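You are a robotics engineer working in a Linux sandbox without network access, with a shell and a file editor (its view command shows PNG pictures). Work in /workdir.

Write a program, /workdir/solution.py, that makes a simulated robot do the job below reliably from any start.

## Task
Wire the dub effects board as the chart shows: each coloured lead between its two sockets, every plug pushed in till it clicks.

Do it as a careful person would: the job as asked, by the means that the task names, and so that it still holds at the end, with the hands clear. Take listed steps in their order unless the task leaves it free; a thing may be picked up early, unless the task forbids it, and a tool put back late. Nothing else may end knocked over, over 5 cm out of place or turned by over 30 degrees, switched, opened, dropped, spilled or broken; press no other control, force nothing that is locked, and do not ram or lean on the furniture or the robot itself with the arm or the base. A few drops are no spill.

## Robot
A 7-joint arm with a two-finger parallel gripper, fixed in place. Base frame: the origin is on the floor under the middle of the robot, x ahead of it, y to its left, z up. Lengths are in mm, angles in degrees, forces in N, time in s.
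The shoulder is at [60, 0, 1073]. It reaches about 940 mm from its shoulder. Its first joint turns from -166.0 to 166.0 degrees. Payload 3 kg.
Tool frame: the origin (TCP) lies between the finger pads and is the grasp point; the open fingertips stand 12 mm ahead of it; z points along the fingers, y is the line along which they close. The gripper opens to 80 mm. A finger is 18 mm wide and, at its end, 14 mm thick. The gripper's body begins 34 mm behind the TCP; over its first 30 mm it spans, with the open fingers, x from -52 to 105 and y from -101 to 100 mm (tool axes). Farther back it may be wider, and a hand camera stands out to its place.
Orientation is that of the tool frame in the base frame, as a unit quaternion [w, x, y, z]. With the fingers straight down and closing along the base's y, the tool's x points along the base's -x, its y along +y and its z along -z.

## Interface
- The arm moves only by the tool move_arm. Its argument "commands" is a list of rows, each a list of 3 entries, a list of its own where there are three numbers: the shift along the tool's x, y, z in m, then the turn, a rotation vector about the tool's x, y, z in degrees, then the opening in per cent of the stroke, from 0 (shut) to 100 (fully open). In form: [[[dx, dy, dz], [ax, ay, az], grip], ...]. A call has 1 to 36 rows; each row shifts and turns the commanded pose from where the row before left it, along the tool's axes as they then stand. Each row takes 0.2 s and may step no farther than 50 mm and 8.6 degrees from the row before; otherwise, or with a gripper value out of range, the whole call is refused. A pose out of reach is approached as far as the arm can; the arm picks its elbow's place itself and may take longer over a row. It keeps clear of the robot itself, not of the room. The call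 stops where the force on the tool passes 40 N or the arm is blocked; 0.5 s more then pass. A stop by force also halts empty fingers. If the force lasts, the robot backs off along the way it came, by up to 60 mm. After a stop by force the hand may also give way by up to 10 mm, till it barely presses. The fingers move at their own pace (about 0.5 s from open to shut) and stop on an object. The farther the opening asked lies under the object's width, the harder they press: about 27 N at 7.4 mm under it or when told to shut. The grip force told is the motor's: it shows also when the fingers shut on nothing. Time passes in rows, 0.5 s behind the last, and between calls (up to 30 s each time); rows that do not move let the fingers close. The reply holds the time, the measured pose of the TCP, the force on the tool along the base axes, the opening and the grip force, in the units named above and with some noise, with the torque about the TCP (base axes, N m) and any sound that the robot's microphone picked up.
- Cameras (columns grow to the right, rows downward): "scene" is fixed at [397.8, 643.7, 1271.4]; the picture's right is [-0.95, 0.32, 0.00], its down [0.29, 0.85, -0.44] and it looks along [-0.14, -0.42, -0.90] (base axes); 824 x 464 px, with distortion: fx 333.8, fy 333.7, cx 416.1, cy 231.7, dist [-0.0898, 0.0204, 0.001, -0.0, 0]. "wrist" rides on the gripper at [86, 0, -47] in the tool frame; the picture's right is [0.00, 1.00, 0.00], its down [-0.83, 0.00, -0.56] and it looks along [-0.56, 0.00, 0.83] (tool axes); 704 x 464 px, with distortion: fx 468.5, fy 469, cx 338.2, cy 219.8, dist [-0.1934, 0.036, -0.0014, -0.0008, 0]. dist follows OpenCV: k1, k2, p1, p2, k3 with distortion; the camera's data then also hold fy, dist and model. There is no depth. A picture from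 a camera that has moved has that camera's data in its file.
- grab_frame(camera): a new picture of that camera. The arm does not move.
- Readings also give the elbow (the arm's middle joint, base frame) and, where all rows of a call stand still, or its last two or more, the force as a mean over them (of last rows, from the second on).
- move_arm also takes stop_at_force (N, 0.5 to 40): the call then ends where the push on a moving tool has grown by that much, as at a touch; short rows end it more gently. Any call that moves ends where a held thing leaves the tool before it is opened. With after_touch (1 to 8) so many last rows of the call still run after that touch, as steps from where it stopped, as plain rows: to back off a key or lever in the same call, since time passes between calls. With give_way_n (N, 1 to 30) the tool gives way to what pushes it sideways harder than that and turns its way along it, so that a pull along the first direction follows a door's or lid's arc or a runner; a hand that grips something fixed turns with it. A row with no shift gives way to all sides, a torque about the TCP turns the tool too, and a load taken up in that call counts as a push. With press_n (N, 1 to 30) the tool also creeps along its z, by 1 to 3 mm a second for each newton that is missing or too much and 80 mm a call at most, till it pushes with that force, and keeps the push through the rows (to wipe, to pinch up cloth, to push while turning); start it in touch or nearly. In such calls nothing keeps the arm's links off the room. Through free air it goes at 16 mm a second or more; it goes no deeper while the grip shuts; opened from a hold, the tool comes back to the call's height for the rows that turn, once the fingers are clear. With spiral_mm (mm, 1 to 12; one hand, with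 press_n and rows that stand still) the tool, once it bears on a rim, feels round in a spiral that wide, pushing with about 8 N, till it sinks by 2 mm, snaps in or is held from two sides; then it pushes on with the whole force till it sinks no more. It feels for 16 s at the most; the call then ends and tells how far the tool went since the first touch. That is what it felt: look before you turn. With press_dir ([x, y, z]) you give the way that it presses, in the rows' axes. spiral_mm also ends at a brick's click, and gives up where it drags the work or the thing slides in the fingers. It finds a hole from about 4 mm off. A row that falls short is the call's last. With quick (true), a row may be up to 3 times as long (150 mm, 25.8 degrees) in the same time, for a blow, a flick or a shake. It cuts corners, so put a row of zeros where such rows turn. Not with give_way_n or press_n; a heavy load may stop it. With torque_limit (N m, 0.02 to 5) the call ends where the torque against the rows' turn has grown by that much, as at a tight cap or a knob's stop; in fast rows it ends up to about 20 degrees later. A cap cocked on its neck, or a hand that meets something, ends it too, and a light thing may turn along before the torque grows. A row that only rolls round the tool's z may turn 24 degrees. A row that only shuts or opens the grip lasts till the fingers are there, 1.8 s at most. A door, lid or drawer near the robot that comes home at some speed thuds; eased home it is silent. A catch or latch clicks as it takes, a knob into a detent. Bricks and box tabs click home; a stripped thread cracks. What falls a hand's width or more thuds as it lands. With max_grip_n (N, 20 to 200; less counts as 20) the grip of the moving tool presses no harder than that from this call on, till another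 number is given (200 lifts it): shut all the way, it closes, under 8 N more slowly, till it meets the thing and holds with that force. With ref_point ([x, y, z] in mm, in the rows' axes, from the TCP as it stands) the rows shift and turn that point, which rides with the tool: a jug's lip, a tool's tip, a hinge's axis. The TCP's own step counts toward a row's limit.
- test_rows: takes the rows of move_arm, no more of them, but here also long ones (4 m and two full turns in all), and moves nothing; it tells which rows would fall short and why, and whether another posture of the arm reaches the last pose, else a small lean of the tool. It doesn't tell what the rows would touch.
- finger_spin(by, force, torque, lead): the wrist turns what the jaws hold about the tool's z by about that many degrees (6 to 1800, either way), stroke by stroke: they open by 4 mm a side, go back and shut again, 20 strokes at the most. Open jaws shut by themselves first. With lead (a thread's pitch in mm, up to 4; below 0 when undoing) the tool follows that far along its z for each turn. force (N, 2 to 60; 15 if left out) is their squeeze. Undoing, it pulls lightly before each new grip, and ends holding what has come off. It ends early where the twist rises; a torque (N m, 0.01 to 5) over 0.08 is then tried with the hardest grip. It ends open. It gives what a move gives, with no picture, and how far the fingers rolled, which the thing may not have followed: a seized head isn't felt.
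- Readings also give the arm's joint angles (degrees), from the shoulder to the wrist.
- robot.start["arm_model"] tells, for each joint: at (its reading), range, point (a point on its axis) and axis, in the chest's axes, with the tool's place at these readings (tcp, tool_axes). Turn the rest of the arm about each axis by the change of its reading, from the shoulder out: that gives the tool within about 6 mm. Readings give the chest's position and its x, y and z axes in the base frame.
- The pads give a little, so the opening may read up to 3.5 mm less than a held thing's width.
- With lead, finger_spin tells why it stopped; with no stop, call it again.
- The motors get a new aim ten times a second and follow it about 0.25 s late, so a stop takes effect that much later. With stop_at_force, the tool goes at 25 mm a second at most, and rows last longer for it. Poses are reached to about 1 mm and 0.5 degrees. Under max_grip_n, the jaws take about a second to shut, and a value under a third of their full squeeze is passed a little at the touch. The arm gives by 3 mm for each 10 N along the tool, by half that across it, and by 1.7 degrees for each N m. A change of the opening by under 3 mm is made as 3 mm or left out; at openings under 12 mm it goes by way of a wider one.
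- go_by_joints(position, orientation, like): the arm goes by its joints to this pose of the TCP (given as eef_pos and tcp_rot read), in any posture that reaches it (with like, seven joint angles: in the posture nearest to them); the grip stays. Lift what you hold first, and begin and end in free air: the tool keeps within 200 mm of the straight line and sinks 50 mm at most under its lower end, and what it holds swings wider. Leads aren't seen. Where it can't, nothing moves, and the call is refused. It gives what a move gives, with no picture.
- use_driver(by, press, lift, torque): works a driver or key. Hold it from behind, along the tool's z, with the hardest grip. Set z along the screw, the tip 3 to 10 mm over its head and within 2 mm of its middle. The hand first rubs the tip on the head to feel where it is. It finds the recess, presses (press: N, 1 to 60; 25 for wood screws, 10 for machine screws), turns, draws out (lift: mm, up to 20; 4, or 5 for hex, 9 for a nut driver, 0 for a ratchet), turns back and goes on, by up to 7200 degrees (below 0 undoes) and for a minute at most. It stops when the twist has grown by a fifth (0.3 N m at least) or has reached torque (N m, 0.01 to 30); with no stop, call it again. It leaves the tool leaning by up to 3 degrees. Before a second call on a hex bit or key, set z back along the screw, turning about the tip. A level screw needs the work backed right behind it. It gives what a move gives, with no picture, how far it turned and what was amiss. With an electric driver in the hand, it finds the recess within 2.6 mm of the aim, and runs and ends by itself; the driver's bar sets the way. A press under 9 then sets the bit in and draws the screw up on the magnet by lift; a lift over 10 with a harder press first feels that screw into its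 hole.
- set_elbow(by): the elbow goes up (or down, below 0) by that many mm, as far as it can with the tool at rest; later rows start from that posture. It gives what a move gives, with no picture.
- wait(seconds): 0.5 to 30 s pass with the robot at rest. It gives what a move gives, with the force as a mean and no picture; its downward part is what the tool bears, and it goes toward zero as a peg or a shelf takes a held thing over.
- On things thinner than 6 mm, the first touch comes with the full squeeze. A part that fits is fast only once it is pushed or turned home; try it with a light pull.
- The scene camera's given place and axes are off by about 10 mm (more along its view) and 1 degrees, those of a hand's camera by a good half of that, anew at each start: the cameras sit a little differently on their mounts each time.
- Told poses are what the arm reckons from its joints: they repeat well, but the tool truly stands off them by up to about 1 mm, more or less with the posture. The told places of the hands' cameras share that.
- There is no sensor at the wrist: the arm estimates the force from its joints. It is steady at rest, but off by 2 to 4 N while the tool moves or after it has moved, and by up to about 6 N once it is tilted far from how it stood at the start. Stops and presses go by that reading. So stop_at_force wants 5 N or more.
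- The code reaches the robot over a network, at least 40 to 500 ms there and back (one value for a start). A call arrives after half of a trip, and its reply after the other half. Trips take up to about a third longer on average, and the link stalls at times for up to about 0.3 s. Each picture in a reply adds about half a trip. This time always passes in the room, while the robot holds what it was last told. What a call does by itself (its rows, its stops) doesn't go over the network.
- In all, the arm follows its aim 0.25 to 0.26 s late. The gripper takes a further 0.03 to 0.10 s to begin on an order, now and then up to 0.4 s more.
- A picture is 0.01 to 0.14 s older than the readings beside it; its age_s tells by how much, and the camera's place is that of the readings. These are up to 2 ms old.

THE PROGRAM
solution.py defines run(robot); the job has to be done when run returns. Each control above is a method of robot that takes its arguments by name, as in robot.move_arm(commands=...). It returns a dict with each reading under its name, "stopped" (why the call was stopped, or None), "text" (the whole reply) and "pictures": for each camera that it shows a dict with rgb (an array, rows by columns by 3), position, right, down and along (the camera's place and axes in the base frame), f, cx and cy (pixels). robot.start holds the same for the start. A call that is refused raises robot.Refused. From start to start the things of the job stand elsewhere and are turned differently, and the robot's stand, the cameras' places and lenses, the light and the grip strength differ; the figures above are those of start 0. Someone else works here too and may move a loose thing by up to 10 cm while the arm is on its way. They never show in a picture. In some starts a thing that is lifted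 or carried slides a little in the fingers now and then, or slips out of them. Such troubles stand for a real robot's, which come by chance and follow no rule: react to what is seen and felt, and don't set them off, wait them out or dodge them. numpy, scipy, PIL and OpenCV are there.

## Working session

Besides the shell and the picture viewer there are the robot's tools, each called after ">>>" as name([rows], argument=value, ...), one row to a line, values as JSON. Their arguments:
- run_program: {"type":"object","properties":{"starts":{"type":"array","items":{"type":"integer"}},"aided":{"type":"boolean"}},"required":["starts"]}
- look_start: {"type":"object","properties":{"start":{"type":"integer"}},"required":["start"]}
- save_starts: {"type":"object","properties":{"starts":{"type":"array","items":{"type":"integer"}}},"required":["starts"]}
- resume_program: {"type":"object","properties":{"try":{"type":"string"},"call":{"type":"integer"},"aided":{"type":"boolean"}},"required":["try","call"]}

Start 0 reads:
time: 0.0
eef_pos: [175.8, 398.6, 992.2]
tcp_rot: [0.0, 0.0, 1.0, 0.0]
contact_force: [0.0, 0.0, 0.0]
wrist_torque: [0.0, 0.0, 0.0]
finger_gap: 80.1
finger_force: 0.0
joint angles: [72.4, -16.5, 1.5, 149.3, 0.6, 47.2, 73.4]
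elbow: [55.0, -10.1, 1398.9]
chest position: [-0.2, -0.0, 1073.1]
chest axes: [[1.0, 0.0002, 0.0], [-0.0002, 1.0, 0.0], [0.0, 0.0, 1.0]]
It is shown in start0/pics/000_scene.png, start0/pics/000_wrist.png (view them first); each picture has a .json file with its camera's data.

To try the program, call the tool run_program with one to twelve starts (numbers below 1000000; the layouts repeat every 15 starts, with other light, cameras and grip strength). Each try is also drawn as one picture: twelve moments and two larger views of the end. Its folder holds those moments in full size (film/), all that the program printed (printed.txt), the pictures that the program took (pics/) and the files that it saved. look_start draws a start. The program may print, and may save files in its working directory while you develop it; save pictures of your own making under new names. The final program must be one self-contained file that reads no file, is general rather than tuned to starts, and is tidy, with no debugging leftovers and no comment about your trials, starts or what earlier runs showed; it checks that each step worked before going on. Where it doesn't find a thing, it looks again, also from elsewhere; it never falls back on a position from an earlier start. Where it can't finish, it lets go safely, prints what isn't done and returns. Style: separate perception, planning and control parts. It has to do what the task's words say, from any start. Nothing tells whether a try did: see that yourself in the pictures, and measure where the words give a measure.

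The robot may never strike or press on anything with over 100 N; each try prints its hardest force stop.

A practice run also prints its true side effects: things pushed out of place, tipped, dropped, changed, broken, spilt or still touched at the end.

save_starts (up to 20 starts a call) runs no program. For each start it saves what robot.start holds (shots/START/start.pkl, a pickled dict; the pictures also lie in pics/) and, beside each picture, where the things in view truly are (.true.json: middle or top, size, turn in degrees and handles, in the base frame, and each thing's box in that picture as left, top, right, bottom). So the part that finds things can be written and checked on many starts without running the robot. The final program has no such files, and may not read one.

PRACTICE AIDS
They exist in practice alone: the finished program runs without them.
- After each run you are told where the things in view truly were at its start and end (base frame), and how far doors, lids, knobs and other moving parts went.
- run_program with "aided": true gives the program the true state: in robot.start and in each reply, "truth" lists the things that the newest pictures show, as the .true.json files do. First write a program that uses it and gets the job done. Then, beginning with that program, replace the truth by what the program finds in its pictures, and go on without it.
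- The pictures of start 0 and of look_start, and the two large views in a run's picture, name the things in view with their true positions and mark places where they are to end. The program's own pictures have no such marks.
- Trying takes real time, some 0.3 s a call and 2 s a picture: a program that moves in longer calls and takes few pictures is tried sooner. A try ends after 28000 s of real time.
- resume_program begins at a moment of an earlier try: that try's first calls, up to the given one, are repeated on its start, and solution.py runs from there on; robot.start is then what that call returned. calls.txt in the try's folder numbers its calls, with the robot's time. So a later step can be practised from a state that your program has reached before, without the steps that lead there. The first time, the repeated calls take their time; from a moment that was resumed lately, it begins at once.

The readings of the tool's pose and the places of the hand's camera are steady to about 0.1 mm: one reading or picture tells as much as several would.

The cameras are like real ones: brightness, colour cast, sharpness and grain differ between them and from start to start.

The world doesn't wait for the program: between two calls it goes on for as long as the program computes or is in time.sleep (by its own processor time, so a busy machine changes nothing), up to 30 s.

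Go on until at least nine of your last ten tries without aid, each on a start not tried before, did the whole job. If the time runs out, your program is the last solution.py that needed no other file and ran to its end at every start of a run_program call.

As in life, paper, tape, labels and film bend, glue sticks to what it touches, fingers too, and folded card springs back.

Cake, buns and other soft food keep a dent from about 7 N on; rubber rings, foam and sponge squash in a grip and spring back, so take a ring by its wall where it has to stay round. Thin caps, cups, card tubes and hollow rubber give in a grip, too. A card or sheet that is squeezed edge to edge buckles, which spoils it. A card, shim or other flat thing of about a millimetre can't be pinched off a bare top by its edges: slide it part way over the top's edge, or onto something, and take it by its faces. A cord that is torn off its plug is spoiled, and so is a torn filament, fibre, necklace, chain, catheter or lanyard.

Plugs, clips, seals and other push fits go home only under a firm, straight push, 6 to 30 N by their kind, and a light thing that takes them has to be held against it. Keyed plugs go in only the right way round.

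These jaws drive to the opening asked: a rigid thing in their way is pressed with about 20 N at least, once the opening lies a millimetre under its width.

```bash
cd /workdir; ls -laR . | head -50; cat start0/pics/*.json; nproc; free -g; python3 -c "import cv2, scipy, numpy; print(cv2.__version__, scipy.__version__, numpy.__version__)"; pip list 2>/dev/null
```

```text
.:
total 16
drwxr-xr-x  4 agent agent 4096 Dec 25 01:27 .
drwxr-xr-x 22 root  root  4096 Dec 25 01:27 ..
drwxr-xr-x  2 agent agent 4096 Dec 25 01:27 pics
drwxr-xr-x  3 agent agent 4096 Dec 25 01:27 start0

./pics:
total 8
drwxr-xr-x 2 agent agent 4096 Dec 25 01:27 .
drwxr-xr-x 4 agent agent 4096 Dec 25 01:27 ..

./start0:
total 12
drwxr-xr-x 3 agent agent 4096 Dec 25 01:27 .
drwxr-xr-x 4 agent agent 4096 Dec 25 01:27 ..
drwxr-xr-x 2 agent agent 4096 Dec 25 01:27 pics

./start0/pics:
total 964
drwxr-xr-x 2 agent agent   4096 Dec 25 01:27 .
drwxr-xr-x 3 agent agent   4096 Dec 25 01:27 ..
-rw-r--r-- 1 agent agent    270 Jan  1  1970 000_scene.json
-rw-r--r-- 1 agent agent 534543 Jan  1  1970 000_scene.png
-rw-r--r-- 1 agent agent    271 Jan  1  1970 000_wrist.json
-rw-r--r-- 1 agent agent 431797 Jan  1  1970 000_wrist.png
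{"position": [397.8, 643.7, 1271.4], "right": [-0.9462, 0.3236, 0.0], "down": [0.2908, 0.8503, -0.4387], "along": [-0.1419, -0.4151, -0.8986], "f": 333.8, "cx": 416.1, "cy": 231.7, "fy": 333.7, "dist": [-0.0898, 0.0204, 0.001, -0.0, 0], "model": "radial", "age_s": 0.04}{"position": [89.6, 398.4, 1039.5], "right": [-0.0006, 1.0, -0.0027], "down": [0.8267, 0.002, 0.5626], "along": [0.5626, -0.0019, -0.8267], "f": 468.5, "cx": 338.2, "cy": 219.8, "fy": 469.0, "dist": [-0.1934, 0.036, -0.0014, -0.0008, 0], "model": "radial", "age_s": 0.02}2
               total        used        free      shared  buff/cache   available
Mem:               3           0           3           0           0           3
Swap:              0           0           0
4.12.0 1.16.1 2.3.5
```

View /workdir/start0/pics/000_scene.png

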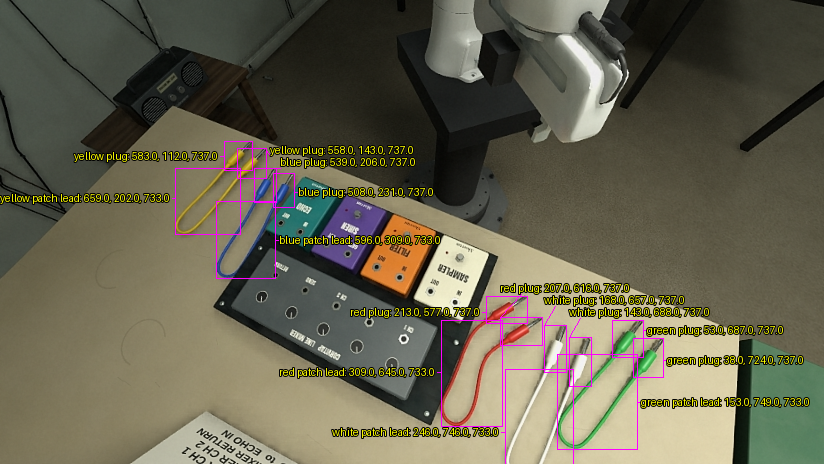

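View /workdir/start0/pics/000_wrist.png

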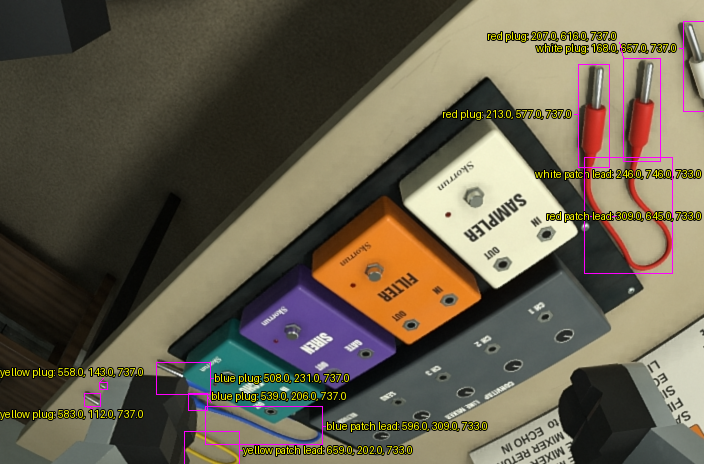

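>>> save_starts(starts=[0,1,2,3,4,5,6,7,8,9,10,11,12,13,14])

```text
shots/0: start.pkl, pics/000_scene.true.json, pics/000_wrist.true.json
shots/1: start.pkl, pics/000_scene.true.json, pics/000_wrist.true.json
shots/2: start.pkl, pics/000_scene.true.json, pics/000_wrist.true.json
shots/3: start.pkl, pics/000_scene.true.json, pics/000_wrist.true.json
shots/4: start.pkl, pics/000_scene.true.json, pics/000_wrist.true.json
shots/5: start.pkl, pics/000_scene.true.json, pics/000_wrist.true.json
shots/6: start.pkl, pics/000_scene.true.json, pics/000_wrist.true.json
shots/7: start.pkl, pics/000_scene.true.json, pics/000_wrist.true.json
shots/8: start.pkl, pics/000_scene.true.json, pics/000_wrist.true.json
shots/9: start.pkl, pics/000_scene.true.json, pics/000_wrist.true.json
shots/10: start.pkl, pics/000_scene.true.json, pics/000_wrist.true.json
shots/11: start.pkl, pics/000_scene.true.json, pics/000_wrist.true.json
shots/12: start.pkl, pics/000_scene.true.json, pics/000_wrist.true.json
shots/13: start.pkl, pics/000_scene.true.json, pics/000_wrist.true.json
shots/14: start.pkl, pics/000_scene.true.json, pics/000_wrist.true.json
```

>>> look_start(start=1)

```text
time: 0.0
eef_pos: [225.2, 446.3, 976.9]
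tcp_rot: [-0.001, 0.001, 1.0, -0.001]
contact_force: [0.0, 0.0, 0.0]
wrist_torque: [0.0, 0.0, 0.0]
finger_gap: 80.0
finger_force: 0.0
joint angles: [69.7, -4.7, -0.1, 139.2, 0.0, 45.6, 69.7]
elbow: [80.0, 53.1, 1395.1]
chest position: [0.1, 0.2, 1073.2]
chest axes: [[1.0, 0.0002, 0.0], [-0.0002, 1.0, 0.0], [0.0, 0.0, 1.0]]
pictures: runs/002_start1/pics/000_scene.png, runs/002_start1/pics/000_wrist.png
```

```bash
cd /workdir; ls shots/0 shots/0/pics; cat shots/0/pics/000_scene.true.json; echo; python3 -c "
import pickle
d=pickle.load(open('shots/0/start.pkl','rb'))
for k,v in d.items():
    if k=='pictures':
        for c,p in v.items(): print(c,{a:(b if a!='rgb' else b.shape) for a,b in p.items()})
    else: print(k,repr(v))
"
```

```text
shots/0:
pics
start.pkl

shots/0/pics:
000_scene.json
000_scene.png
000_scene.true.json
000_wrist.json
000_wrist.png
000_wrist.true.json
{"time_s": 0.0, "things": [{"name": "green patch lead", "centre": [153.0, 749.0, 733.0], "corners": [[216.0, 756.0, 732.0], [208.0, 786.0, 732.0], [74.0, 739.0, 737.0], [89.0, 702.0, 737.0]], "top_z": 737.0, "box": [557, 354, 637, 449]}, {"name": "green plug", "centre": [38.0, 724.0, 737.0], "size": [15.0, 15.0, 78.0], "yaw": -68.0, "tilt": 90, "foot_top_z": [730.0, 745.0], "box": [633, 338, 663, 377]}, {"name": "green plug", "centre": [53.0, 687.0, 737.0], "size": [15.0, 15.0, 78.0], "yaw": -68.0, "tilt": 90, "foot_top_z": [730.0, 745.0], "box": [612, 320, 643, 357]}, {"name": "white patch lead", "centre": [246.0, 746.0, 733.0], "corners": [[304.0, 776.0, 732.0], [287.0, 797.0, 732.0], [173.0, 712.0, 737.0], [198.0, 681.0, 737.0]], "top_z": 737.0, "box": [505, 369, 573, 478]}, {"name": "white plug", "centre": [143.0, 688.0, 737.0], "size": [15.0, 15.0, 78.0], "yaw": -51.0, "tilt": 90, "foot_top_z":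 [730.0, 745.0], "box": [569, 337, 591, 386]}, {"name": "white plug", "centre": [168.0, 657.0, 737.0], "size": [15.0, 15.0, 78.0], "yaw": -51.0, "tilt": 90, "foot_top_z": [730.0, 745.0], "box": [544, 325, 566, 372]}, {"name": "red patch lead", "centre": [309.0, 645.0, 733.0], "corners": [[363.0, 678.0, 732.0], [344.0, 702.0, 732.0], [244.0, 622.0, 737.0], [251.0, 583.0, 737.0]], "top_z": 737.0, "box": [441, 320, 502, 426]}, {"name": "red plug", "centre": [207.0, 616.0, 737.0], "size": [15.0, 15.0, 78.0], "yaw": -80.0, "tilt": 90, "foot_top_z": [730.0, 745.0], "box": [500, 317, 542, 345]}, {"name": "red plug", "centre": [213.0, 577.0, 737.0], "size": [15.0, 15.0, 78.0], "yaw": -80.0, "tilt": 90, "foot_top_z": [730.0, 745.0], "box": [486, 296, 527, 323]}, {"name": "blue patch lead", "centre": [596.0, 309.0, 733.0], "corners": [[562.0, 237.0, 737.0], [647.0, 351.0, 732.0], [626.0, 367.0, 732.0], [531.0, 261.0, 737.0]], "top_z": 737.0, "box": [216, 201, 275, 278]}, {"name": "blue plug", "centre": [508.0, 231.0, 737.0], "size": [15.0, 15.0, 78.0], "yaw": -37.0, "tilt": 90, "foot_top_z": [730.0, 745.0], "box": [273, 173, 294, 207]}, {"name": "blue plug", "centre": [539.0, 206.0, 737.0], "size": [15.0, 15.0, 78.0], "yaw": -38.0, "tilt": 90, "foot_top_z": [730.0, 745.0], "box": [254, 168, 276, 202]}, {"name": "yellow patch lead", "centre": [659.0, 202.0, 733.0], "corners": [[718.0, 233.0, 732.0], [701.0, 253.0, 732.0], [587.0, 167.0, 737.0], [612.0, 137.0, 737.0]], "top_z": 737.0, "box": [175, 168, 240, 234]}, {"name": "yellow plug", "centre": [558.0, 143.0, 737.0], "size": [15.0, 15.0, 78.0], "yaw": -50.0, "tilt": 90, "foot_top_z": [730.0, 745.0], "box": [237, 148, 266, 178]}, {"name": "yellow plug", "centre": [583.0, 112.0, 737.0], "size": [15.0, 15.0, 78.0], "yaw": -50.0, "tilt":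 90, "foot_top_z": [730.0, 745.0], "box": [224, 141, 252, 170]}]}
stopped None
text 'time: 0.0\neef_pos: [175.8, 398.6, 992.2]\ntcp_rot: [0.0, 0.0, 1.0, 0.0]\ncontact_force: [0.0, 0.0, 0.0]\nwrist_torque: [0.0, 0.0, 0.0]\nfinger_gap: 80.1\nfinger_force: 0.0\njoint angles: [72.4, -16.5, 1.5, 149.3, 0.6, 47.2, 73.4]\nelbow: [55.0, -10.1, 1398.9]\nchest position: [-0.2, -0.0, 1073.1]\nchest axes: [[1.0, 0.0002, 0.0], [-0.0002, 1.0, 0.0], [0.0, 0.0, 1.0]]'
time 0.0
eef_pos [175.8, 398.6, 992.2]
tcp_rot [0.0, 0.0, 1.0, 0.0]
contact_force [0.0, 0.0, 0.0]
wrist_torque [0.0, 0.0, 0.0]
finger_gap 80.1
finger_force 0.0
joint angles [72.4, -16.5, 1.5, 149.3, 0.6, 47.2, 73.4]
elbow [55.0, -10.1, 1398.9]
chest position [-0.2, -0.0, 1073.1]
chest axes [[1.0, 0.0002, 0.0], [-0.0002, 1.0, 0.0], [0.0, 0.0, 1.0]]
scene {'position': array([ 397.8,  643.7, 1271.4]), 'right': array([-0.9462,  0.3236,  0.    ]), 'down': array([ 0.2908,  0.8503, -0.4387]), 'along': array([-0.1419, -0.4151, -0.8986]), 'f': 333.8, 'cx': 416.1, 'cy': 231.7, 'fy': 333.7, 'dist': array([-0.0898,  0.0204,  0.001 , -0.    ,  0.    ]), 'model': 'radial', 'age_s': 0.04, 'rgb': (464, 824, 3)}
wrist {'position': array([  89.6,  398.4, 1039.5]), 'right': array([-6.0e-04,  1.0e+00, -2.7e-03]), 'down': array([0.8267, 0.002 , 0.5626]), 'along': array([ 0.5626, -0.0019, -0.8267]), 'f': 468.5, 'cx': 338.2, 'cy': 219.8, 'fy': 469.0, 'dist': array([-0.1934,  0.036 , -0.0014, -0.0008,  0.    ]), 'model': 'radial', 'age_s': 0.02, 'rgb': (464, 704, 3)}
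arm_model {'at': [72.36, -16.52, 1.47, 149.3, 0.57, 47.22, 73.36], 'range': [[-164.0, 164.0], [-99.0, 99.0], [-164.0, 164.0], [6.0, 174.0], [-164.0, 164.0], [-33.0, 179.0], [-209.0, 119.0]], 'point': [[60.0, 0.0, 0.0], [60.0, 0.0, 0.0], [32.8, -85.6, 303.0], [54.7, -9.6, 326.4], [150.6, 314.3, 126.1], [150.6, 314.3, 126.1], [175.7, 398.7, 19.1]], 'axis': [[0.0, 0.0, 1.0], [-0.953, 0.3031, 0.0], [-0.0862, -0.271, 0.9587], [-0.9601, 0.2795, -0.0073], [0.2099, 0.7032, -0.6792], [-0.9582, 0.286, 0.0], [0.0, -0.0001, -1.0]], 'slides': [False, False, False, False, False, False, False], 'tcp': [175.7, 398.7, -80.9], 'tool_axes': [[-1.0, -0.0005, 0.0], [-0.0005, 1.0, -0.0001], [0.0, -0.0001, -1.0]]}
```

```bash
cd /workdir; mkdir -p tmp; python3 -c "
import cv2,numpy as np
for g in range(3):
    rows=[]
    for r in range(3):
        ims=[]
        for c in range(2):
            s=g*6+r*2+c
            if s>14: ims.append(np.zeros((464,824,3),np.uint8)); continue
            im=cv2.imread(f'shots/{s}/pics/000_scene.png'); cv2.putText(im,str(s),(10,30),0,1,(0,255,255),2); ims.append(im)
        rows.append(np.hstack(ims))
    cv2.imwrite(f'tmp/sc{g}.png',np.vstack(rows))
"
```

```text
(no output)
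```

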